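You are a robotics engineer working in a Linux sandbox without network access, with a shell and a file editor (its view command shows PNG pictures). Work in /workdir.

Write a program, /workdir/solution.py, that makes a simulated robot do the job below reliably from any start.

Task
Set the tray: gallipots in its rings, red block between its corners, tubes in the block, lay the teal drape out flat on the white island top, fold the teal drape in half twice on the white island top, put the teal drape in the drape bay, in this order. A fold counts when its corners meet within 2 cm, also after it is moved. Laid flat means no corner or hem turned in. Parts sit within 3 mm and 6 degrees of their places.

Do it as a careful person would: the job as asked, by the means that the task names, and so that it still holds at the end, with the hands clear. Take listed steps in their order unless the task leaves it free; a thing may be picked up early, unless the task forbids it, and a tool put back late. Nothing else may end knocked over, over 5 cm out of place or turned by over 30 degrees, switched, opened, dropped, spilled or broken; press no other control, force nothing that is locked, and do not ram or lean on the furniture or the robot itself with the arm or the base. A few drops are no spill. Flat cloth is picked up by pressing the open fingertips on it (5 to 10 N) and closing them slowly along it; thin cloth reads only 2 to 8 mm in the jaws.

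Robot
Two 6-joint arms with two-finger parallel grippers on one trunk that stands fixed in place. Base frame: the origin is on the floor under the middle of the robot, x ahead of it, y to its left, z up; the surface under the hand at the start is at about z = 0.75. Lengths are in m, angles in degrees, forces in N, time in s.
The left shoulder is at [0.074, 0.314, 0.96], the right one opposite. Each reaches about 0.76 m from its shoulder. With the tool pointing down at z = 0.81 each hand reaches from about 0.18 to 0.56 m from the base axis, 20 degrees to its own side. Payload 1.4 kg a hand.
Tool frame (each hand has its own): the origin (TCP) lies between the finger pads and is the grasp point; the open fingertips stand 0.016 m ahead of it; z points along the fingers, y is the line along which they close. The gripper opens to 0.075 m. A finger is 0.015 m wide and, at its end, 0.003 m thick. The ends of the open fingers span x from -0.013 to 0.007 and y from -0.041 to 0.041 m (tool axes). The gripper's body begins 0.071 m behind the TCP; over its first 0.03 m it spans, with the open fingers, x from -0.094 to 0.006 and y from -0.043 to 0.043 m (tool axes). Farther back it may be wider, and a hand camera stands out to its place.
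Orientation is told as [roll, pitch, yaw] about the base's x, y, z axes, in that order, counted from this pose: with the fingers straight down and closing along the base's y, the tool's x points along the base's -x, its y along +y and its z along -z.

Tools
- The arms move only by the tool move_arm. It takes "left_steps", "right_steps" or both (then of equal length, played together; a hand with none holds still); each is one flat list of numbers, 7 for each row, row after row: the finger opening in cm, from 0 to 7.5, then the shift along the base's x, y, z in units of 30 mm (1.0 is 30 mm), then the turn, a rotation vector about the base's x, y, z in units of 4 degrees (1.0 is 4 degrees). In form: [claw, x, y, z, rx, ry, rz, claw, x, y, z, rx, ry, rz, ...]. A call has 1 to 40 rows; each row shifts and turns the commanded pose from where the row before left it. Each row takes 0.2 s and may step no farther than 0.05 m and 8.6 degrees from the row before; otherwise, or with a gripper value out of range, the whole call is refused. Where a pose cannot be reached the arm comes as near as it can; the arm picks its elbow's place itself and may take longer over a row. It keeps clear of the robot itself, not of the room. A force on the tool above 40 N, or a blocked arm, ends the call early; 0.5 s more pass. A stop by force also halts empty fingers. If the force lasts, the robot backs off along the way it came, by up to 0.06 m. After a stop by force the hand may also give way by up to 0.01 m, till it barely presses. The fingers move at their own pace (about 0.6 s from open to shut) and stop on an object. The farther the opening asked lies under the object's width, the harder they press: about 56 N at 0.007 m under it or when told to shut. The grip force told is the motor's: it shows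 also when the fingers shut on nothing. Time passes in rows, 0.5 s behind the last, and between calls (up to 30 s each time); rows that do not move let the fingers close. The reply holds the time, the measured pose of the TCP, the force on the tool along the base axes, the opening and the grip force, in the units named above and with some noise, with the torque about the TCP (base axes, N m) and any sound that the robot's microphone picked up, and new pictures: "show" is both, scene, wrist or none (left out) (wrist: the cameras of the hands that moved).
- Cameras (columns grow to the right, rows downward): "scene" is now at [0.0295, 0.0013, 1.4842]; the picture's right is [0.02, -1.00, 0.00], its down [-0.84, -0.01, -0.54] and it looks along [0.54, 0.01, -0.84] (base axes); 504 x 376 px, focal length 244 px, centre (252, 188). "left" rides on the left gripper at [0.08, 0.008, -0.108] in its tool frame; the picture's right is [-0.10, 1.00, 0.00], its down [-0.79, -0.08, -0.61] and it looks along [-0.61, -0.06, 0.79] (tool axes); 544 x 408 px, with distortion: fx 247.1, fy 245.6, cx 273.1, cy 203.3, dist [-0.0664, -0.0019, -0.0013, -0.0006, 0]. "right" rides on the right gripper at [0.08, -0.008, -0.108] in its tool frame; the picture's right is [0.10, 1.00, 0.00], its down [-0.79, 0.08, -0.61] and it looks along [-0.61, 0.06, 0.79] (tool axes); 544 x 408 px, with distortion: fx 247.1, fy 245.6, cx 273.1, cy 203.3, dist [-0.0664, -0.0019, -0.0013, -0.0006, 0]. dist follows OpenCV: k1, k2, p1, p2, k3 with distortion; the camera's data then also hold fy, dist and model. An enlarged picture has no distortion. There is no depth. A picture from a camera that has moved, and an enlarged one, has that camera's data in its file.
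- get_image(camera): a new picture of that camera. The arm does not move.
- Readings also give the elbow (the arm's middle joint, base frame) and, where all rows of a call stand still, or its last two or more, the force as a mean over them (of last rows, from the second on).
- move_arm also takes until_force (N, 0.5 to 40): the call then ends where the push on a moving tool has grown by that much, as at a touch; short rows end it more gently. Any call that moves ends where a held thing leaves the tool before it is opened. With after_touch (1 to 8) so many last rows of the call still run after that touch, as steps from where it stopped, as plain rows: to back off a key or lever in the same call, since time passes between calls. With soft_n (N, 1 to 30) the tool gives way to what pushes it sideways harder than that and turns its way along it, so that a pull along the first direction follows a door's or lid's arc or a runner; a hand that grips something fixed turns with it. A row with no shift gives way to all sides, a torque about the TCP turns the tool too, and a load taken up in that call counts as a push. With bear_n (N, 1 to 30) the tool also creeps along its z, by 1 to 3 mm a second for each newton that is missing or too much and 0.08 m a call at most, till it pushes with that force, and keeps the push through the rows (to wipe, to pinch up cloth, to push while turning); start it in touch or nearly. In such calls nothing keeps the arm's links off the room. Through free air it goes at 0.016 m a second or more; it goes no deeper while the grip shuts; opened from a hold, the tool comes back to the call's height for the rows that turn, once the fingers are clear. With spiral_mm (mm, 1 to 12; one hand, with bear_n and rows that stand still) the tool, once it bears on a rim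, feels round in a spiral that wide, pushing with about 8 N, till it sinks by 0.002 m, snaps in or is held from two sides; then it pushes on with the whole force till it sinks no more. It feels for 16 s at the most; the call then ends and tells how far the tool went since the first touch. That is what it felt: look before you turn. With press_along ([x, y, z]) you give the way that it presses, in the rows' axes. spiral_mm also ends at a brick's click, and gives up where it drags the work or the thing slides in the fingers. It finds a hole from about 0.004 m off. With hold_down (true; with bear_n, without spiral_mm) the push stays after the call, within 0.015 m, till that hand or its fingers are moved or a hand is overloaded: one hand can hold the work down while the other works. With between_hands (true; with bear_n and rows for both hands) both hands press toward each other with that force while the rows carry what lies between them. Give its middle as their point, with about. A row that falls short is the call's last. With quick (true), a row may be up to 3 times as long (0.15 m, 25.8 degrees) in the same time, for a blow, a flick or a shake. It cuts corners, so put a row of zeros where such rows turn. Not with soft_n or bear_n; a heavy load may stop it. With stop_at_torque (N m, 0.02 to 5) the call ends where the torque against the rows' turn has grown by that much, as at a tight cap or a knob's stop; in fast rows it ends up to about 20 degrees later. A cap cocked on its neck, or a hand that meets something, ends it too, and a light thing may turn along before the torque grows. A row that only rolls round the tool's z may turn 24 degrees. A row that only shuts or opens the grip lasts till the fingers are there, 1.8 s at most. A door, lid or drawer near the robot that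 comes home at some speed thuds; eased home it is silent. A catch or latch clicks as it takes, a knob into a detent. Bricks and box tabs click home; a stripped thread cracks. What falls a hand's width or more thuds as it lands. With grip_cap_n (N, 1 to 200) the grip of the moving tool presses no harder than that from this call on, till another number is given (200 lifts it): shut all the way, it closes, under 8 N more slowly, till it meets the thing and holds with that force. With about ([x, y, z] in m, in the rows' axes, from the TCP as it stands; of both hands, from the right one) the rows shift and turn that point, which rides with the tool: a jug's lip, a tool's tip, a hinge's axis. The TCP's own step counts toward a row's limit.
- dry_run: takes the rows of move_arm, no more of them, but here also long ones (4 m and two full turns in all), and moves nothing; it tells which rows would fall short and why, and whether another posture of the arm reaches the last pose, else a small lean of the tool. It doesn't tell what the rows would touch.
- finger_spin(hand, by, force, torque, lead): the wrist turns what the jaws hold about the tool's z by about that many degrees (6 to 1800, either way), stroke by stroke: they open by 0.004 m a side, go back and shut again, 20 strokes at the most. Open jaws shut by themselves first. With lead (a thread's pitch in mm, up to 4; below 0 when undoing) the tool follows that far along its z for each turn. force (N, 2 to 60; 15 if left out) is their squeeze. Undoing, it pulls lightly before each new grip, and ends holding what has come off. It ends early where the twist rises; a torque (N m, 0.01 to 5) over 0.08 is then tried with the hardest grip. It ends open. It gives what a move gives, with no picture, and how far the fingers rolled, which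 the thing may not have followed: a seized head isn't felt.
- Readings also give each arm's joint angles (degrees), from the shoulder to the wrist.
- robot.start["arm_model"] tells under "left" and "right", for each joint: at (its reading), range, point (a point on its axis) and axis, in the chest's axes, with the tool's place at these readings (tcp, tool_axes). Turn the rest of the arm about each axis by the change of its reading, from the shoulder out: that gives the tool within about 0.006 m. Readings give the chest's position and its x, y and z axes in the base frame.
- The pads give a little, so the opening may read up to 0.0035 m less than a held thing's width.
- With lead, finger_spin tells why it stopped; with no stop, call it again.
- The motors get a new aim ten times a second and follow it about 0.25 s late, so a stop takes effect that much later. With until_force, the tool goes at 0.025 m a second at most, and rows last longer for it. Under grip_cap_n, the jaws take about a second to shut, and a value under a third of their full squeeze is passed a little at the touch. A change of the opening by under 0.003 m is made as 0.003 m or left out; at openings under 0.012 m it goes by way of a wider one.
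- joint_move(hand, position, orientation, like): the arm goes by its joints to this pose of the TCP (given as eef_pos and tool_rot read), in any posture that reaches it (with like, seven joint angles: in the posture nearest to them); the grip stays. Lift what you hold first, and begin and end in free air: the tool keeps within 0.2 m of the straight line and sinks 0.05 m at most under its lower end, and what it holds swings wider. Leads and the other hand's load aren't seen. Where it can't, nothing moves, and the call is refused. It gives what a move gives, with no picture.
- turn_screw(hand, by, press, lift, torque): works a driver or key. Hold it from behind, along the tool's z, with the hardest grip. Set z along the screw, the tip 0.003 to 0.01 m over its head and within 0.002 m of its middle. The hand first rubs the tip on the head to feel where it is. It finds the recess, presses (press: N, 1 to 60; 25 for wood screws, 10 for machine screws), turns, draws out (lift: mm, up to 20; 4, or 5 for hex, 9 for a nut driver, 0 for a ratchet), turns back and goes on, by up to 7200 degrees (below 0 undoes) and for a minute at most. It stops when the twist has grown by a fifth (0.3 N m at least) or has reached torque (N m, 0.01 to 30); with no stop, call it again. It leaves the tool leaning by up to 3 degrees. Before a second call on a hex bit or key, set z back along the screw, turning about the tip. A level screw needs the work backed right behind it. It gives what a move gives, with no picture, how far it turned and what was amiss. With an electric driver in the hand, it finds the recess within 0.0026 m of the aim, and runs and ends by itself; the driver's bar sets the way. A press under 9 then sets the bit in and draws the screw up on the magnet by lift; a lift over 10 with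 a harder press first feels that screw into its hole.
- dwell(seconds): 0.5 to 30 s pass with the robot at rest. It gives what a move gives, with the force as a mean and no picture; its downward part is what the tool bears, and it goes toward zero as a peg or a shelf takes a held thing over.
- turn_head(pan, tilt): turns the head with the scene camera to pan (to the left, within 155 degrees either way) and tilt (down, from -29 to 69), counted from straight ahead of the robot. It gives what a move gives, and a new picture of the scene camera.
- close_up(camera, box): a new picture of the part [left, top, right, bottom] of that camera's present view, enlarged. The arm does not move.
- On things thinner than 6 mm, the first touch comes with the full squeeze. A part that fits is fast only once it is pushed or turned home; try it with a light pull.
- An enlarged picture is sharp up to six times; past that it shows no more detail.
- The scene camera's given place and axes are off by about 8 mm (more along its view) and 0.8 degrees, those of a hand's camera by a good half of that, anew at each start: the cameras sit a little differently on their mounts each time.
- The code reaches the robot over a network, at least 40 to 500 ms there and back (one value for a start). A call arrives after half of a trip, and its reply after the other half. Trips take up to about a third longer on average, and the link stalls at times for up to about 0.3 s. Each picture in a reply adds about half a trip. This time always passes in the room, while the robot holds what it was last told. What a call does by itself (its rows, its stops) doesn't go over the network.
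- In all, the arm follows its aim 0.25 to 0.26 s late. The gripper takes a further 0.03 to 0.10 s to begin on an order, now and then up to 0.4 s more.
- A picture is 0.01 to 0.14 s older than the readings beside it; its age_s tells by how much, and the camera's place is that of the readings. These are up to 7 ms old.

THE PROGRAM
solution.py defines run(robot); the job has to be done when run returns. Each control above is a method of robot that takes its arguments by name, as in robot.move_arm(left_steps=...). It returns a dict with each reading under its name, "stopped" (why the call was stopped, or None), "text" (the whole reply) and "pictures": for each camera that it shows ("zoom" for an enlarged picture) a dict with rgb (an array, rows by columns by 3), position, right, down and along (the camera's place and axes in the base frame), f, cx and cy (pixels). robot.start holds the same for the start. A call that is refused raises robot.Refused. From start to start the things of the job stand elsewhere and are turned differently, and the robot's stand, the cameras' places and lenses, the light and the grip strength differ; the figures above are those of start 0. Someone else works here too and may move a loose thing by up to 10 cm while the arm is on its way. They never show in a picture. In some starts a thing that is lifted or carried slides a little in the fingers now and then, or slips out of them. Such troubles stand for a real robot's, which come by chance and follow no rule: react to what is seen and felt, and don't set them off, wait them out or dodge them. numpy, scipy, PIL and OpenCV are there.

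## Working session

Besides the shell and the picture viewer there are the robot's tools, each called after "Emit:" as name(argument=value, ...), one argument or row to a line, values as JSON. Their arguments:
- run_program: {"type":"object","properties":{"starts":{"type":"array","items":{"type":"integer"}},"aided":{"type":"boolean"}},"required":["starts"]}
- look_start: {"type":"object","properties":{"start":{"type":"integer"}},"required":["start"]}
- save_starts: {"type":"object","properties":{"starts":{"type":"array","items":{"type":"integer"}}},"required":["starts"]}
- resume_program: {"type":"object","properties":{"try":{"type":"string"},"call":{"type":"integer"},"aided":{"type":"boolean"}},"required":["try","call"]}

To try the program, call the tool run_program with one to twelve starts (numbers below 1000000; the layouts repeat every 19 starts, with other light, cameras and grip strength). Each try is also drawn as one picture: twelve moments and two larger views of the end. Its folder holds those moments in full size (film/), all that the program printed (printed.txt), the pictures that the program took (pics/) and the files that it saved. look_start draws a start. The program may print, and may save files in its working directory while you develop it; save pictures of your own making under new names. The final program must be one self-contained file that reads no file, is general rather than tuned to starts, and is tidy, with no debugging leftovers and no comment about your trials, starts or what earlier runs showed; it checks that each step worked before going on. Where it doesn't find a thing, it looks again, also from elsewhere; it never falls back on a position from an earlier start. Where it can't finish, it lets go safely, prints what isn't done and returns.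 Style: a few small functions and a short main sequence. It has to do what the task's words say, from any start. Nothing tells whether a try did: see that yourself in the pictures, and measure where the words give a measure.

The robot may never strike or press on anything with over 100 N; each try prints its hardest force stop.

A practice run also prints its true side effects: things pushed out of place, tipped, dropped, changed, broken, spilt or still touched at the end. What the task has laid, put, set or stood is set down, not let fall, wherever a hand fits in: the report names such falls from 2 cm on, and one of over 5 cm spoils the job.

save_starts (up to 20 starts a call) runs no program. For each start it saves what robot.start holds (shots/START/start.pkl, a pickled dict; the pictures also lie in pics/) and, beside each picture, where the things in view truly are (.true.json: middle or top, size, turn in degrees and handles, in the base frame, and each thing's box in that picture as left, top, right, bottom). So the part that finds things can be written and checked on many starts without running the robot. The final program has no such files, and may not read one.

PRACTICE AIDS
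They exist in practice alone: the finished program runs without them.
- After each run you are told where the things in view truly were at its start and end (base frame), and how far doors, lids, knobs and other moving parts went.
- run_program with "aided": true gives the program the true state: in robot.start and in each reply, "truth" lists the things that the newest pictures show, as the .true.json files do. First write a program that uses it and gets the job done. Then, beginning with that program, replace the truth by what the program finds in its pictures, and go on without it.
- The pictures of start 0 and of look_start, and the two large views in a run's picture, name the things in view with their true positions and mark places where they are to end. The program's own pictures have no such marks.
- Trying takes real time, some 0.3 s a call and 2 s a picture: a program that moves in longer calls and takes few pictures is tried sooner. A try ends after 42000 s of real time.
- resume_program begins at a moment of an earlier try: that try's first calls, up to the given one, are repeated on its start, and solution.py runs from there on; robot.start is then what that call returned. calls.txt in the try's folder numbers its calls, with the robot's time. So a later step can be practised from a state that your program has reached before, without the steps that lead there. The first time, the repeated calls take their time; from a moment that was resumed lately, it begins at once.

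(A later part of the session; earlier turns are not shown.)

```bash
cd /workdir && ls dev tmp runs | head -150
```

```text
dev:
c0.py
c1.py
c2.py
c3.py
c4.py
c5.py
c6.py
c7.py
d0.py
dbg.py
e1.py
e10.py
e11.py
e12.py
e13.py
e14.py
e15.py
e16.py
e17.py
e18.py
e19.py
e2.py
e20.py
e3.py
e4.py
e5.py
e6.py
e7.py
e8.py
e9.py
lib0.py
p1_base.py
p2_calib.py
p4_drape_sight.py
p5_drape.py
z0.py
z1.py

runs:
002_start0
003_start0
004_start0
004_start1
004_start17
004_start8
005_start0
005_start14
005_start9
006_start0
007_start14
007_start3
008_start10
008_start14
008_start3
009_start10
009_start14
010_start10
010_start14
010_start3
011_start14
011_start3
012_start14
013_start3
014_start14
015_start14
016_start14
017_start14
018_start14
019_start14
020_start14
021_start14
022_start14
023_start14
024_start14
025_start14
026_start14
027_start14
028_start14
029_start14
030_start14
031_start14
032_start14
033_start14
033_start17
033_start5
033_start9
034_start14
034_start17
034_start9
035_start14
035_start17
035_start20
036_start14
036_start17
036_start5
036_start9
037_start11
037_start14
037_start17
037_start2
037_start5
037_start9
038_start11
038_start14
038_start17
038_start2
038_start5
038_start9
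039_start11
039_start14
039_start17
039_start2
039_start5
039_start9
040_start0
040_start10
040_start13
040_start15
040_start3
040_start4
041_start1
041_start12
041_start6
041_start7
042_start0
042_start1
042_start11
042_start14
042_start2
042_start3
042_start4
042_start9
043_start0
043_start11
043_start14
043_start3
043_start4
043_start9
044_start0
044_start1
044_start11
044_start14
044_start2
044_start3
044_start4
044_start9

tmp:
a.png
```

```bash
cd /workdir && cat tmp/g.sh && tmp/g.sh 044 "NOTE (slide|\{|press|touch)|DRAPE" | cut -c1-220 | head -200
```

```text
#!/bin/bash
# g.sh RUN [pattern to drop]
cd /workdir; for d in runs/$1*; do echo "== ${d#runs/}"; grep -E "^(DRAPE|NOTE)|reach,|stopped|left the" $d/log.txt | grep -v -E "NOTE probe|${2:-zzzz}" | sed -E "s/ \| .* (stopped in|left hand out|right hand out)/ \1/; s/\{'top_z': ([0-9.]*), 'lies_open': /\1 /; s/NOTE //; s/array|np.float64//g; s/approached as far as the arm can: //; s/; the commanded pose.*//; s/[][(),}]/ /g; s/ +/ /g; s/0\.([0-9])/.\1/g" | uniq | cut -c1-170; done
== 044_start0
scoop left .0023 taken .028 reach .0313
scoop right .0023 taken .0251 reach .0304
flat flat True sides .3381 .4106 .3534 .4141 AB DC AD BC AC BD 340 358 414 412 539 542 
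scoop right .0023 taken .0265 reach .0422
scoop left .0016 taken .0263 reach .0436
free left .4809 -.1176 .0107 -.0238 
free right .4389 -.4594 -.0326 -.0317 
closer .0043 tips .4714 -.1653 .7625 .4482 -.4121 .7703 
fold1 flat False sides .355 .2233 .3341 .1913 AB DC AD BC AC BD 329 358 18 38 346 342 
landed 14 -12 4 31 17 15 
scoop right .002 taken .0289 reach .0365
under .4737 -.1231 -.0072 -.0055 
under .4736 -.1254 -.0001 -.0022 
placed left 7 -10 6 34 38 17 
scoop right .002 taken .0285 reach .0446
under .4676 -.4719 .0287 -.0125 
under .4695 -.47 .0018 .0018 
placed right 25 -20 5 0 34 2 
mended flat False sides .3593 .184 .3339 .2022 AB DC AD BC AC BD 303 355 32 34 337 321 
mended 25 -20 5 0 34 2 
turned flat False sides .2074 .3656 .1887 .3355 AB DC AD BC AC BD 301 354 32 35 336 319 
turned 22 24 5 -35 5 2 
FAILED the drape's hem was not where it had been seen 'run' 'fold2' 'fold_over' 'scoop' 'look_at_hem' 
== 044_start1
scoop left .0026 taken .0272 reach .0309
scoop right .0019 taken .0258 reach .0283
flat flat True sides .3404 .4039 .3543 .4076 AB DC AD BC AC BD 339 355 412 405 543 530 
scoop right .0019 taken .0254 reach .0427
scoop left .0022 taken .0272 reach .0459
free left None
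free right .4591 -.4531 -.0011 -.0013 
closer .0008 tips .435 -.1557 .7724 .4288 -.4048 .7705 
fold1 flat False sides .3589 .2036 .3495 .1904 AB DC AD BC AC BD 299 349 39 22 320 329 
landed -11 -28 26 -2 21 9 
pinch .009
pinched -14 -6 25 -3 21 10 
moved -11 -11 29 14 26 7 
after pinch 0 -2 -30 1 13 26 8 
pinch .0026
pinched 1 -24 1 -21 30 43 
moved -1 -24 1 -18 31 45 
after pinch 1 2 -19 2 23 31 7 
pinch .0032
pinched -1 -6 7 20 26 7 
moved -1 -8 4 19 27 7 
after pinch 0 4 -17 2 18 26 7 
pinch .0029
pinched 5 -17 2 -7 24 32 
moved 4 -16 2 -3 25 32 
after pinch 1 5 -17 2 26 26 3 
mended flat False sides .3577 .1863 .3456 .1905 AB DC AD BC AC BD 298 346 17 36 332 312 
mended 5 -17 2 26 26 3 
turned flat False sides .1909 .3664 .1901 .343 AB DC AD BC AC BD 299 344 17 35 330 313 
turned 15 9 2 -29 19 8 
scoop right .0016 taken .0299 reach .0139
#194 move_arm t=415.8 left hand out of reach row 5 row 5: the arm would meet the other arm; short by .008 m and 1.0 degrees 
#195 move_arm t=417.4 left hand out of reach row 1 row 1: the arm would meet the other arm; short by .039 m and 6.0 degrees 
scoop left .0013 taken .033 reach .0213
free left .5155 -.1229 .0094 -.0186 
free right None
closer .0 tips .4932 -.1428 .7654 .4772 -.2881 .7715 
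fold2 flat False sides .2076 .1793 .1899 .1768 AB DC AD BC AC BD 30 245 221 33 27 237 
over -28 18 2 -23 -11 10 -188 -158 7 
scoop right .0019 taken .0349 reach .029
under .5142 -.1285 -.0013 -.0056 
under .5154 -.1318 .0012 -.0033 
packet flat False sides .2071 .1804 .1886 .1762 AB DC AD BC AC BD 26 245 223 31 28 239 
packet -26 18 2 -24 -6 14 -182 -164 7 
FAILED the drape's hem was not where it had been seen 'run' 'stow_z' 'scoop' 'look_at_hem' 
== 044_start11
scoop left .002 taken .0299 reach .0319
#37 move_arm t=77.7 stopped in row 3 right hand : the held thing left the tool
scoop right .0 taken .0269 reach .0264
scoop right .0019 taken .0296 reach .029
flat flat True sides .3412 .4033 .3541 .407 AB DC AD BC AC BD 342 355 408 402 537 533 
scoop right .0019 taken .0259 reach .0438
scoop left .002 taken .0247 reach .0474
free left None
free right .4347 -.465 -.0249 -.0206 
closer .0112 tips .4283 -.1701 .7665 .4085 -.4081 .7713 
fold1 flat False sides .3534 .2006 .354 .1854 AB DC AD BC AC BD 311 353 48 14 324 342 
landed -27 -28 29 1 12 8 
pinch .0024
pinched -40 -25 31 1 12 8 
moved -30 -11 29 2 12 8 
after pinch 0 -22 -2 21 2 13 8 
pinch .0023
pinched -19 -4 23 -8 7 1 
moved -19 -6 26 -7 8 6 
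after pinch 1 -18 -4 23 7 5 5 
pinch .0026
pinched -37 -17 30 9 5 3 
moved -34 -16 29 9 5 2 
after pinch 0 -10 -6 29 9 4 2 
pinch .0024
pinched 4 -4 9 -20 14 11 
moved 7 -9 7 -22 16 13 
after pinch 1 7 -11 8 -7 6 3 
mended flat False sides .357 .1847 .3427 .1887 AB DC AD BC AC BD 339 351 15 9 342 347 
mended 7 -11 8 -7 6 3 
turned flat False sides .1805 .3657 .1925 .3474 AB DC AD BC AC BD 333 345 17 7 336 343 
turned 10 8 12 -3 -7 2 
FAILED the drape's hem was not where it had been seen 'run' 'fold2' 'fold_over' 'scoop' 'look_at_hem' 
== 044_start14
scoop left .0022 taken .0277 reach .027
scoop right .0019 taken .0257 reach .0318
flat flat False sides .3534 .3759 .3621 .4039 AB DC AD BC AC BD 339 353 405 369 514 523 
scoop right .0016 taken .0244 reach .0451
scoop left .0026 taken .0261 reach .0422
free left None
free right .4667 -.4212 -.0256 .0136 
closer .0 tips .4188 -.1411 .768 .4316 -.3786 .7706 
fold1 flat False sides .3556 .2027 .3552 .174 AB DC AD BC AC BD 277 355 72 24 293 340 
landed 15 -63 32 -13 15 14 
pinch .0029
pinched 46 -71 7 -9 17 14 
moved 44 -65 10 13 64 13 
after pinch 0 42 -37 12 10 62 13 
pinch .0038
pinched 44 -57 14 -8 51 13 
moved 30 -68 14 9 52 12 
after pinch 1 31 -66 14 21 51 11 
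pinch .0026
pinched 16 -65 21 20 50 11 
moved 35 -51 20 5 53 11 
after pinch 0 43 -46 13 6 53 11 
pinch .0035
pinched 41 -46 13 -9 49 13 
moved 30 -53 13 3 51 13 
after pinch 1 31 -53 13 18 51 11 
mended flat False sides .3523 .1854 .3402 .1746 AB DC AD BC AC BD 239 341 62 55 292 290 
mended 31 -53 13 18 51 11 
turned flat False sides .1791 .3522 .1842 .3135 AB DC AD BC AC BD 209 312 58 55 262 261 
turned 54 16 16 -50 21 11 
scoop right .0022 taken .0312 reach .0152
clearance .022
clearance .016
#218 move_arm t=45.2 left hand out of reach row 4 row 4: the arm would meet the other arm; short by .003 m and .0 degrees 
clearance .02
#220 move_arm t=453.1 left hand out of reach row 5 row 5: the arm would meet the other arm; short by .015 m and 2.0 degrees 
clearance .021
#221 move_arm t=454.6 left hand out of reach row 1 row 1: the arm would meet the other arm; short by .038 m and 5.0 degrees 
clearance .023
clearance .022
scoop left .0 taken .0319 reach .0173
clearance .028
scoop left .0038 taken .0357 reach .0208
free left .4981 -.1347 -.0286 -.0467 
free right None
closer .0 tips .4757 -.1533 .7661 .4784 -.2702 .7705 
fold2 flat False sides .2158 .1543 .164 .1607 AB DC AD BC AC BD 65 247 250 53 18 244 
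over -47 23 10 12 -4 14 -143 -201 22 
scoop right .0038 taken .0329 reach .0283
under .5019 -.1362 .0038 -.0015 
under .5015 -.1397 -.0004 -.0036 
packet flat False sides .2024 .1588 .1692 .1361 AB DC AD BC AC BD 28 247 244 52 27 243 
packet -47 22 10 -21 11 13 -140 -203 20 
FAILED the drape's hem was not where it had been seen 'run' 'stow_z' 'scoop' 'look_at_hem' 
== 044_start2
scoop left .0026 taken .0285 reach .0298
scoop right .002 taken .0259 reach .0317
flat flat True sides .3369 .4089 .3549 .3988 AB DC AD BC AC BD 338 355 402 409 535 531 
scoop right .0023 taken .0256 reach .0427
scoop left .002 taken .0283 reach .0448
free left None
free right .4483 -.453 -.0181 -.0142 
closer .0074 tips .4248 -.1501 .7676 .4174 -.4008 .7719 
fold1 flat False sides .3555 .1991 .336 .2081 AB DC AD BC AC BD 321 353 21 25 337 337 
landed 13 -17 4 -8 17 17 
pinch .0027
pinched -5 -12 9 -11 13 18 
moved -17 4 15 -11 11 17 
after pinch 0 -11 -10 8 -11 11 17 
pinch .0018
pinched -5 -10 6 -11 15 6 
moved 4 -19 5 -10 10 2 
after pinch 1 3 -18 4 -13 -4 12 
pinch .0022
pinched 6 -28 44 -10 -6 14 
moved 1 -13 40 -4 10 15 
after pinch 0 10 -6 6 -5 9 16 
pinch .0012
pinched 10 -5 6 -13 26 11 
moved 10 -4 6 -13 18 12 
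after pinch 1 9 -4 6 -14 8 17 
mended flat False sides .3628 .1847 .3458 .2018 AB DC AD BC AC BD 339 351 11 23 347 343 
mended 9 -4 6 -14 8 17 
turned flat False sides .1996 .3675 .198 .3435 AB DC AD BC AC BD 336 348 12 23 345 339 
turned 4 10 7 -10 -12 17 
FAILED the drape's hem was not where it had been seen 'run' 'fold2' 'fold_over' 'scoop' 'look_at_hem' 
== 044_start3
scoop left .0027 taken .0269 reach .0314
clearance -.01
FAILED the arms would get in each other's way 'run' 'spread' 'scoop' 'look_at_hem' 'travel' 'move' 'play' 
== 044_start4
scoop left .0023 taken .0277 reach .0307
scoop right .0025 taken .0274 reach .0302
flat flat True sides .344 .4053 .3515 .4107 AB DC AD BC AC BD 346 357 413 409 544 537 
scoop right .0021 taken .0271 reach .0444
```

```bash
cd /workdir && tmp/g.sh "044_start[49]" "NOTE (slide|\{|press|touch)|DRAPE" | cut -c1-200 | head -80; wc -l dev/p*.py dev/z*.py dev/d0.py dev/e20.py dev/dbg.py
```

```text
== 044_start4
scoop left .0023 taken .0277 reach .0307
scoop right .0025 taken .0274 reach .0302
flat flat True sides .344 .4053 .3515 .4107 AB DC AD BC AC BD 346 357 413 409 544 537 
scoop right .0021 taken .0271 reach .0444
scoop left .0025 taken .0275 reach .0456
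free left None
free right .4596 -.4409 -.0122 -.0143 
closer .0072 tips .4694 -.148 .7691 .471 -.3887 .7725 
fold1 flat False sides .358 .219 .3116 .2281 AB DC AD BC AC BD 306 353 62 41 327 338 
landed 52 -35 0 36 14 15 
scoop right .0019 taken .0259 reach .0368
under .4916 -.0982 .0176 -.0034 
under .4922 -.1012 .0006 -.0031 
placed left 4 0 10 43 34 13 
scoop right .0021 taken .029 reach .0435
under .4636 -.4514 .0039 -.0106 
under .4633 -.4507 -.0002 .0008 
placed right 21 -19 10 -12 1 17 
mended flat False sides .3549 .1819 .3428 .2003 AB DC AD BC AC BD 336 353 30 20 336 353 
mended 21 -19 10 -12 1 17 
turned flat False sides .2179 .3573 .1774 .3247 AB DC AD BC AC BD 315 348 54 13 315 348 
turned 39 38 0 -1 -5 13 
scoop right .0038 taken .0305 reach .0178
#196 move_arm t=346.1 left hand out of reach row 7 row 7: the arm would meet the other arm; short by .012 m and 2.0 degrees 
#197 move_arm t=346.9 left hand out of reach row 1 row 1: the arm would meet the other arm; short by .038 m and 5.0 degrees 
#199 move_arm t=353.4 left hand out of reach row 1 row 1: the arm would meet the other arm; short by .011 m and 1.0 degrees 
scoop left .0034 taken .0313 reach .0177
free left .4681 -.1643 -.0171 -.0491 
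free right None
closer .0 tips .4505 -.1831 .7633 .4752 -.2833 .7713 
fold2 flat False sides .2154 .2069 .1284 .1954 AB DC AD BC AC BD 21 163 180 27 20 178 
over -6 24 11 12 13 11 -100 -128 19 
scoop right .0032 taken .0352 reach .0314
under .4589 -.1297 -.0092 .0346 
under .4584 -.1292 -.0005 .0005 
packet flat False sides .2162 .1284 .2448 .1146 AB DC AD BC AC BD 63 160 188 28 85 179 
packet -5 27 8 -57 55 31 -94 -129 16 
FAILED the drape's hem was not where it had been seen 'run' 'stow_z' 'scoop' 'look_at_hem' 
== 044_start9
scoop left .0023 taken .0294 reach .0358
scoop right .0021 taken .0261 reach .0319
flat flat True sides .3502 .3959 .3558 .4088 AB DC AD BC AC BD 330 357 407 394 546 508 
scoop right .0019 taken .0242 reach .0459
scoop left .0021 taken .0263 reach .0464
free left None
free right .4673 -.4398 -.0141 .0092 
closer .0 tips .4616 -.1461 .7684 .4796 -.393 .7703 
fold1 flat False sides .3539 .2135 .3257 .2233 AB DC AD BC AC BD 313 352 51 28 333 334 
landed 43 -24 15 16 18 15 
scoop right .0019 taken .0257 reach .0351
under None
placed left -74 -3 21 28 50 15 
scoop right .0023 taken .0293 reach .0442
under .4802 -.4521 .0129 -.0123 
under None
placed right -121 -26 5 -15 21 27 
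mended flat False sides .3559 .1871 .3543 .1575 AB DC AD BC AC BD 322 356 123 37 345 337 
mended -121 -26 5 -15 21 27 
turned flat False sides .1641 .3596 .1866 .3496 AB DC AD BC AC BD 318 349 130 42 342 332 
turned 24 -128 5 -20 -22 30 
scoop right .0019 taken .0304 reach .0136
clearance .028
clearance .022
#185 move_arm t=347.9 left hand out of reach row 3 row 3: the arm would meet the other arm; short by .003 m and .0 degrees 
clearance .027
#187 move_arm t=35.7 left hand out of reach row 6 row 6: the arm would meet the other arm; short by .007 m and 1.0 degrees 
clearance .022
#189 move_arm t=352.7 left hand out of reach row 3 row 3: the arm would meet the other arm; short by .015 m and 2.0 degrees 
clearance .028
#191 move_arm t=355.4 left hand out of reach row 6 row 6: the arm would meet the other arm; short by .003 m and .0 degrees 
#192 move_arm t=356.8 left hand out of reach row 1 row 1: the arm would meet the other arm; short by .023 m and 2.0 degrees 
#194 move_arm t=358.6 left hand out of reach row 1 row 1: the arm would meet the other arm; short by .013 m and 2.0 degrees 
scoop left .0 taken .0317 reach .0129
clearance .026
clearance .024
#200 move_arm t=365.2 left hand out of reach row 6 row 6: the arm would meet the other arm; short by .01 m and 1.0 degrees 
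clearance .027
#201 move_arm t=366.0 left hand out of reach row 1 row 1: the arm would meet the other arm; short by .031 m and 4.0 degrees 
clearance .028
  446 dev/p1_base.py
  250 dev/p2_calib.py
   88 dev/p4_drape_sight.py
  293 dev/p5_drape.py
   92 dev/z0.py
  104 dev/z1.py
   46 dev/d0.py
   25 dev/e20.py
   68 dev/dbg.py
 1412 total
```

```bash
cd /workdir && cat dev/p1_base.py
```

```text
"""Sets the transfer tray, then spreads the teal drape, folds it twice and lays it in its bay."""
import cv2
import numpy as np
from scipy.optimize import least_squares
from scipy.spatial.transform import Rotation

TOP = 0.75                     # height of the island top
FLOOR = TOP + 0.004            # height of the tray's floor
UP = np.array([0.0, 0.0, 1.0])
FINGERS_DOWN = np.diag([-1.0, 1.0, -1.0])
OPEN = 0.075


class Failed(Exception):
    """A step did not work, and trying again has not helped."""


class Slipped(Failed):
    """A thing has left its place or the fingers; the step can begin again."""


# ---------------------------------------------------------------- geometry

def turn(vector):
    return cv2.Rodrigues(np.asarray(vector, float))[0]


def turn_between(a, b):
    return Rotation.from_matrix(b[:3, :3] @ a[:3, :3].T).as_rotvec()


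def frame(origin, axes=np.eye(3)):
    pose = np.eye(4)
    pose[:3, :3], pose[:3, 3] = axes, origin
    return pose


def shifted(pose, shift, spin=(0, 0, 0)):
    """The pose moved, and turned about its own origin, in base axes."""
    return frame(pose[:3, 3] + shift, turn(spin) @ pose[:3, :3])


def gap(a, b):
    return np.r_[b[:3, 3] - a[:3, 3], turn_between(a, b)]


def placed(pose, points):
    return np.asarray(points, float) @ pose[:3, :3].T + pose[:3, 3]


def level(xy, z):
    return np.array([xy[0], xy[1], z])


def unit(vector):
    return vector / np.linalg.norm(vector, axis=-1, keepdims=True)


def heading(vector):
    return np.degrees(np.arctan2(vector[1], vector[0]))


def toward(yaw):
    return np.array([np.cos(np.radians(yaw)), np.sin(np.radians(yaw)), 0.0])


def wrapped(angle, period=360):
    return (angle + period / 2) % period - period / 2


def hand_pose(point, yaw, lean=0.0):
    """Tool pose with a level closing line, the fingers leaning towards yaw."""
    return frame(point, turn(UP * np.radians(yaw)) @ turn([0, -np.radians(lean), 0]) @ FINGERS_DOWN)


class View:
    """A picture with its camera: `told` is the camera's pose as read, `pose` the corrected one."""

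    def __init__(self, picture, correct, cast):
        axes = np.stack([picture["right"], picture["down"], picture["along"]], axis=1)
        self.told = frame(picture["position"], Rotation.from_matrix(axes).as_matrix())
        self.correct = correct
        self.refresh()
        self.lens = np.array([[picture["f"], 0, picture["cx"] - 0.5],
                              [0, picture.get("fy", picture["f"]), picture["cy"] - 0.5], [0, 0, 1]])
        self.dist = np.array(picture.get("dist", np.zeros(5)), float)
        self.rgb = (picture["rgb"] / cast).astype(np.float32)
        self.size = np.array(self.rgb.shape[1::-1])

    def refresh(self):
        self.pose = self.correct(self.told)

    @property
    def origin(self):
        return self.pose[:3, 3]

    def project(self, points):
        local = placed(np.linalg.inv(self.pose), points)
        flat = local[..., :2] / np.maximum(local[..., 2:], 1e-3)
        x, y = np.moveaxis(np.clip(flat, -1.6, 1.6), -1, 0)
        k1, k2, p1, p2, k3 = self.dist
        r2 = x * x + y * y
        k = 1 + r2 * (k1 + r2 * (k2 + r2 * k3))
        bent = [x * k + 2 * p1 * x * y + p2 * (r2 + 2 * x * x), y * k + 2 * p2 * x * y + p1 * (r2 + 2 * y * y)]
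        return np.stack(bent, axis=-1) * self.lens.diagonal()[:2] + self.lens[:2, 2]

    def local_rays(self, pixels):
        pixels = np.asarray(pixels, float).reshape(-1, 1, 2)
        if not len(pixels):
            return np.zeros((0, 3))
        flat = cv2.undistortPointsIter(pixels, self.lens, self.dist, None, None, (3, 20, 1e-6))[:, 0]
        return np.c_[flat, np.ones(len(flat))]

    def rays(self, pixels):
        return self.local_rays(pixels) @ self.pose[:3, :3].T

    def on_level(self, pixels, z):
        return meet_level(self.origin, self.rays(pixels), z)

    def shows(self, pixels, margin=3):
        return np.all((pixels > margin) & (pixels < self.size - 1 - margin), axis=-1)

    def sample(self, image, points):
        return sample(image, self.project(points))


def meet_level(origin, rays, z):
    return origin + rays * ((z - origin[2]) / np.minimum(rays[:, 2], -1e-6))[:, None]


def sample(image, pixels):
    """Image values at fractional pixels, which come as rows by columns by 2."""
    pixels = pixels.astype(np.float32)
    return cv2.remap(image, pixels[..., 0], pixels[..., 1], cv2.INTER_LINEAR, borderMode=cv2.BORDER_REPLICATE)


def colour_cast(rgb):
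    """A camera's colour cast, judged from the lighter ones of the pixels that are nearly grey."""
    some = rgb[::4, ::4].reshape(-1, 3).astype(float)
    some = some[(some.max(1) < 250) & (some.min(1) > 0.55 * some.max(1)) & (some.min(1) > 50)]
    if len(some) < 200:
        return np.ones(3)
    some = some[some[:, 0] >= np.median(some[:, 0])]
    return np.median(some / some.mean(1, keepdims=True), axis=0)


# ---------------------------------------------------------------- arms

JOINTS = [0, 1, 3, 4, 5, 6]                                    # the third reading is no joint
FRICTION = np.radians([0.2, 0.55, 0.45, 0.45, 0.4, 0.35])      # how far a moving joint trails its aim
STIFFNESS = np.array([80.0, 80, 80, 20, 10, 10])               # N m / rad
SAG = 0.00015                                                  # m / N by which the arm bends unread
ELBOW_BENT = np.radians(27)
STAND = np.array([0.176, 0.44, 0.858])                          # the arms keep out of this box round the robot
HAND_BALLS = np.array([[0.08, 0, -0.108, 0.026], [0.03, 0, -0.14, 0.015],          # camera and its rod
                       [-0.044, 0.018, -0.112, 0.046], [-0.044, -0.018, -0.112, 0.046],
                       [-0.01, 0.042, -0.09, 0.018], [-0.01, -0.042, -0.09, 0.018], [-0.03, 0, -0.06, 0.035]])
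LINK_RADII = (0.06, 0.045, 0.04, 0.04)
NO_BALLS = np.zeros((0, 4))


class Arm:
    """Kinematics of one arm, with the errors of its joint readings and of its camera's mount."""

    def __init__(self, side, start):
        model, chest = start["arm_model"][side], np.array(start["chest position"])
        self.side = side
        self.zero = np.radians(model["at"])[JOINTS]
        self.limits = np.radians(model["range"])[JOINTS] + np.radians([4, -4])
        self.limits[2, 0] = ELBOW_BENT
        self.points = np.array(model["point"])[JOINTS] + chest
        self.axes = unit(np.array(model["axis"])[JOINTS])
        self.tool = frame(model["tcp"] + chest, Rotation.from_matrix(np.transpose(model["tool_axes"])).as_matrix())
        self.offsets, self.mount = np.zeros(6), np.zeros(6)
        self.lead = np.array([-FRICTION, FRICTION])   # aim minus angle, turning down and up
        self.way = np.zeros(6)
        self.obstacles = NO_BALLS
        self.read(start)
        self.aim, self.opening = self.angles, OPEN

    def read(self, reply):
        axes = Rotation.from_euler("xyz", reply[self.side + "_tool_rot"], degrees=True).as_matrix()
        told = frame(reply[self.side + "_eef_pos"], axes @ FINGERS_DOWN)
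        self.angles = np.radians(reply[self.side + "_joint angles"])[JOINTS]
        pose, jacobian = self.forward(self.angles)
        weight = np.array([1, 1, 1, 0.1, 0.1, 0.1])
        self.angles = self.angles + damped_solve(jacobian * weight[:, None], gap(pose, told) * weight, 0.05)
        self.told = told
        self.width = reply[self.side + "_width"]
        self.force = np.array(reply[self.side + "_contact_force"])

    def chain(self, angles):
        """The joints' points and axes, and the tool's pose, at these joint angles."""
        chain, points, axes = np.eye(4), [], []
        for point, axis, angle in zip(self.points, self.axes, angles - self.zero):
            points.append(placed(chain, point))
            axes.append(chain[:3, :3] @ axis)
            spin = turn(axis * angle)
            chain = chain @ frame(point - spin @ point, spin)
        return np.array(points), np.array(axes), chain @ self.tool

    def forward(self, angles):
        """Tool pose and Jacobian at these joint angles."""
        points, axes, pose = self.chain(angles)
        return pose, np.vstack([np.cross(axes, pose[:3, 3] - points).T, axes.T])

    def hull(self, angles):
        """Balls, as x, y, z and radius, that cover the hand and then the arm."""
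        points, _, pose = self.chain(angles)
        links = [np.c_[np.linspace(a, b, 7), np.full(7, radius)]
                 for a, b, radius in zip(points[1:], points[2:], LINK_RADII)]
        return np.vstack([np.c_[placed(pose, HAND_BALLS[:, :3]), HAND_BALLS[:, 3]], *links])

    def solve(self, pose, angles=None):
        """Joint readings that put the tool at this true pose, and whether they reach it."""
        if angles is None:
            swing = np.radians(self.bearing(pose[:3, 3])) * self.axes[0, 2]
            angles = np.r_[swing, np.radians([25, 95, 50, 90, 0])]
        weight, miss = np.array([1, 1, 1, 0.2, 0.2, 0.2]), 0
        for _ in range(30):
            now, jacobian = self.forward(angles + self.offsets)
            error = gap(now, pose) * weight
            if np.linalg.norm(error) < 5e-5 or abs(miss - np.linalg.norm(error)) < 0.01 * miss:
                break
            miss = np.linalg.norm(error)
            step = damped_solve(jacobian * weight[:, None], error, 0.01)
            angles = np.clip(angles + step * min(1, 0.4 / np.abs(step).max()), *self.limits.T)
        return angles, np.linalg.norm(error) < 1e-3

    def strain(self, pose, other=NO_BALLS, force=0):
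        """How awkward a pose is: infinite where it is out of reach or the hand has no room."""
        angles, found = self.solve(pose)
        if not found or np.any(np.abs(angles[:, None] - self.limits) < 0.05) or self.room(angles, force) < 0:
            return np.inf
        crowding = max(0, 0.045 - ball_gap(self.hull(angles + self.offsets), other))
        return max(0, 50 - np.degrees(angles[2])) + 1500 * crowding

    def reaches(self, *poses):
        return all(self.strain(pose) < np.inf for pose in poses)

    def room(self, angles, force=0):
        """The hand's distance from the robot's stand, from the island and from what stands on it."""
        aim = angles + self.yielding(angles, -UP * force) if force else angles
        told, true = self.hull(aim)[:len(HAND_BALLS)], self.hull(angles + self.offsets)
        stand = (np.abs(told[:, :3]) - told[:, 3:] - STAND).max(1).min()
        return min(stand, (true[:, 2] - true[:, 3]).min() - TOP - 0.006, ball_gap(true, self.obstacles))

    def yielding(self, angles, push):
        """How far the joints' aims have to lie beyond their angles for the tool to push so."""
        return self.forward(angles)[1][:3].T @ push / STIFFNESS

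    def bearing(self, point):
        return heading(point - self.points[0])

    def true_tool(self, angles, told, offsets):
        return self.forward(angles + offsets)[0] @ np.linalg.inv(self.forward(angles)[0]) @ told

    @property
    def pose(self):
        return self.true_tool(self.angles, self.told, self.offsets)

    @property
    def point(self):
        return self.pose[:3, 3]

    def correct_by(self, shift):
        """Takes it that the tool truly lies shifted by so much from where it was thought to be."""
        self.offsets = self.offsets + damped_solve(self.forward(self.angles)[1], np.r_[shift, 0, 0, 0], 0.02)

    def camera_correction(self):
        """A function from the camera's told pose to its true one, for the present posture."""
        angles, told = self.angles, self.told

        def correct(camera, errors=None):
            errors = np.r_[self.offsets, self.mount] if errors is None else errors
            on_tool = shifted(np.linalg.inv(told) @ camera, errors[6:9], errors[9:])
            return self.true_tool(angles, told, errors[:6]) @ on_tool
        return correct

    def aims(self, poses, push):
        """Joint aims that follow the poses, leading friction and pushing with the given force."""
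        angles, aims = self.angles, []
        for pose in poses:
            before, angles = angles, self.solve(pose, angles)[0]
            if np.linalg.norm(self.forward(angles + self.offsets)[0][:3, 3] - pose[:3, 3]) > 0.01:
                raise Failed(f"a place is out of the {self.side} arm's reach")
            self.way = np.clip(self.way + (angles - before) / np.radians(0.06), -1, 1)
            lead = (self.lead[0] * (1 - self.way) + self.lead[1] * (1 + self.way)) / 2
            aims.append(angles + lead + self.yielding(angles, push))
        self.goal = angles
        return aims

    def learn_lead(self):
        self.aim = self.angles + np.clip(self.aim - self.angles, -0.035, 0.035)
        short = np.clip(self.goal - self.angles, -0.01, 0.01) * 0.6
        self.lead += np.outer([1, 0], short * (self.way < -0.5)) + np.outer([0, 1], short * (self.way > 0.5))
        self.lead = np.clip(self.lead, np.array([-3 * FRICTION, -FRICTION]), np.array([FRICTION, 3 * FRICTION]))

    def row(self, aim, opening):
        step = gap(self.forward(self.aim)[0], self.forward(aim)[0])
        self.aim = aim
        return [opening * 100, *(step[:3] / 0.03), *(np.degrees(step[3:]) / 4)]


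def ball_gap(some, others):
    gaps = np.linalg.norm(some[:, None, :3] - others[:, :3], axis=2) - some[:, 3:] - others[:, 3]
    return gaps.min(initial=1.0)


def damped_solve(matrix, wanted, damping):
    return matrix.T @ np.linalg.solve(matrix @ matrix.T + damping ** 2 * np.eye(len(wanted)), wanted)


def steps_needed(a, b, shift, degrees):
    step = gap(a, b)
    return max(1, int(np.ceil(max(np.linalg.norm(step[:3]) / shift, np.degrees(np.linalg.norm(step[3:])) / degrees))))


class Rig:
    """The robot: moves its arms along true poses and takes pictures with corrected cameras."""

    def __init__(self, robot):
        self.robot = robot
        self.left, self.right = self.arms = [Arm(side, robot.start) for side in ("left", "right")]
        self.head_errors = np.zeros(6)
        self.casts = {camera: colour_cast(picture["rgb"]) for camera, picture in robot.start["pictures"].items()}
        self.scene = self.view(robot.start["pictures"]["scene"])

    def other(self, arm):
        return self.right if arm is self.left else self.left

    def hull_beside(self, arm):
        other = self.other(arm)
        return other.hull(other.angles + other.offsets)

    def view(self, picture, arm=None):
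        if arm:
            return View(picture, arm.camera_correction(), self.casts[arm.side])
        return View(picture, self.correct_head, self.casts["scene"])

    def correct_head(self, camera, errors=None):
        errors = self.head_errors if errors is None else errors
        return camera @ frame(errors[:3], turn(errors[3:]))

    def call(self, tool, **arguments):
        reply = getattr(self.robot, tool)(**arguments)
        for arm in self.arms:
            if arm.side + "_eef_pos" in reply:
                arm.read(reply)
        return reply

    def look(self, arm=None):
        """A whole picture from this arm's camera, or from the head's."""
        camera = arm.side if arm else "scene"
        view = self.view(self.call("get_image", camera=camera)["pictures"][camera], arm)
        if not arm:
            self.scene = view
        return view

    def zoom(self, points, arm=None):
        """A picture from this arm's camera, or from the head's, enlarged to hold these points."""
        whole = self.look(arm) if arm else self.scene
        pixels, size = whole.project(points), whole.size
        half = size / 2 * np.clip((np.ptp(pixels, axis=0) / size).max(), 1 / 6, 1)
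        middle = np.clip((pixels.min(0) + pixels.max(0)) / 2, half, size - half)
        box = [int(round(edge)) for edge in (*(middle - half), *(middle + half))]
        return self.view(self.call("close_up", camera=arm.side if arm else "scene", box=box)["pictures"]["zoom"], arm)

    def play(self, aims, openings=None, **options):
        """Sends the arms through joint aims; returns why they were stopped, or None."""
        if self.clearance(aims) < 0.008:
            raise Failed("the arms would get in each other's way")
        rows = {arm: [] for arm in aims}
        for index in range(len(next(iter(aims.values())))):
            ends = {arm: (arm.aim, aims[arm][index]) for arm in aims}
            parts = max(steps_needed(arm.forward(a)[0], arm.forward(b)[0], 0.047, 8) for arm, (a, b) in ends.items())
            for arm, (a, b) in ends.items():
                opening = openings[arm][index] if openings else arm.opening
                rows[arm] += [arm.row(a + (b - a) * (part + 1) / parts, opening) for part in range(parts)]
                arm.opening = opening
        for first in range(0, len(next(iter(rows.values()))), 40):
            steps = {arm.side + "_steps": np.ravel(rows[arm][first:first + 40]).tolist() for arm in aims}
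            reply = self.call("move_arm", **steps, **options)
            halted = [arm for arm in aims if reply["stopped"] or f"{arm.side} hand out of reach" in reply["text"]]
            for arm in halted:
                arm.aim, arm.way = arm.angles, np.zeros(6)
            if halted:
                return reply["stopped"] or "out of reach"
        return None

    def clearance(self, aims):
        """How near the arms come to each other on their way through these joint aims."""
        count = len(next(iter(aims.values())))
        hulls = [[arm.hull(angles + arm.offsets) for angles in aims.get(arm, [arm.angles] * count)] for arm in self.arms]
        return min(map(ball_gap, *hulls))

    def move(self, paths, speed=0.18, push=(0, 0, 0), learn=True, **options):
        """Takes each arm in straight lines through its poses, all in step."""
        last, poses = {arm: arm.pose for arm in paths}, {arm: [] for arm in paths}
        for index in range(len(next(iter(paths.values())))):
            count = max(steps_needed(last[arm], paths[arm][index], speed * 0.2, 7.5) for arm in paths)
            for arm in paths:
                step = gap(last[arm], paths[arm][index])
                poses[arm] += [shifted(last[arm], step[:3] * part, step[3:] * part)
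                               for part in np.arange(1, count + 1) / count]
                last[arm] = paths[arm][index]
        stopped = self.play({arm: arm.aims(poses[arm], np.array(push)) for arm in paths}, **options)
        if learn and not stopped and not np.any(push):
            for arm in paths:
                arm.learn_lead()
        return stopped

    def travel(self, goals, **options):
        """Swings each arm through the free air to its pose, round its own base and evenly in height."""
        if not all(arm.solve(pose)[1] for arm, pose in goals.items()):
            raise Failed("a place is out of reach")
        ends = {arm: (arm.angles, arm.solve(pose)[0]) for arm, pose in goals.items()}
        count = max(max(steps_needed(arm.pose, goals[arm], 0.033, 5.5), int(np.abs(b - a).max() / 0.11))
                    for arm, (a, b) in ends.items())
        paths = {arm: [arm.forward(angles + arm.offsets)[0] for angles in np.linspace(a, b, count + 1)[1:]]
                 for arm, (a, b) in ends.items()}
        for arm, path in paths.items():
            for pose, z in zip(path, np.linspace(arm.point[2], path[-1][2, 3], count + 1)[1:]):
                pose[2, 3] = z
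        return self.move(paths, speed=0.23, **options)

    def settle(self, poses, within=0.001, tries=4):
        """Repeats a move until friction leaves the tools no farther off than that."""
        for _ in range(tries):
            off = {arm: [pose] for arm, pose in poses.items() if np.linalg.norm(pose[:3, 3] - arm.point) > within}
            if not off or self.move(off):
                break

    def press(self, arm, pose, force):
        """Presses on a surface that is expected at this pose; returns how much lower it was felt."""
        self.move({arm: [shifted(pose, UP * 0.012)]}, speed=0.1)
        stages = [(0.009, 0), (0.006, 0), (0.003, 0), (0, 0), (0, 1 / 3), (0, 2 / 3), (0, 1)]
        self.play({arm: [arm.aims([shifted(pose, UP * z)], -UP * force * part)[0] for z, part in stages]})
        lower = pose[2, 3] - arm.point[2] - force * SAG
        arm.correct_by(UP * lower)
        return lower

    def grip(self, arms, opening, steps=1, **options):
        openings = {arm: np.linspace(arm.opening, opening, steps + 1)[1:] for arm in arms}
        return self.play({arm: [arm.aim] * steps for arm in arms}, openings, **options)
```

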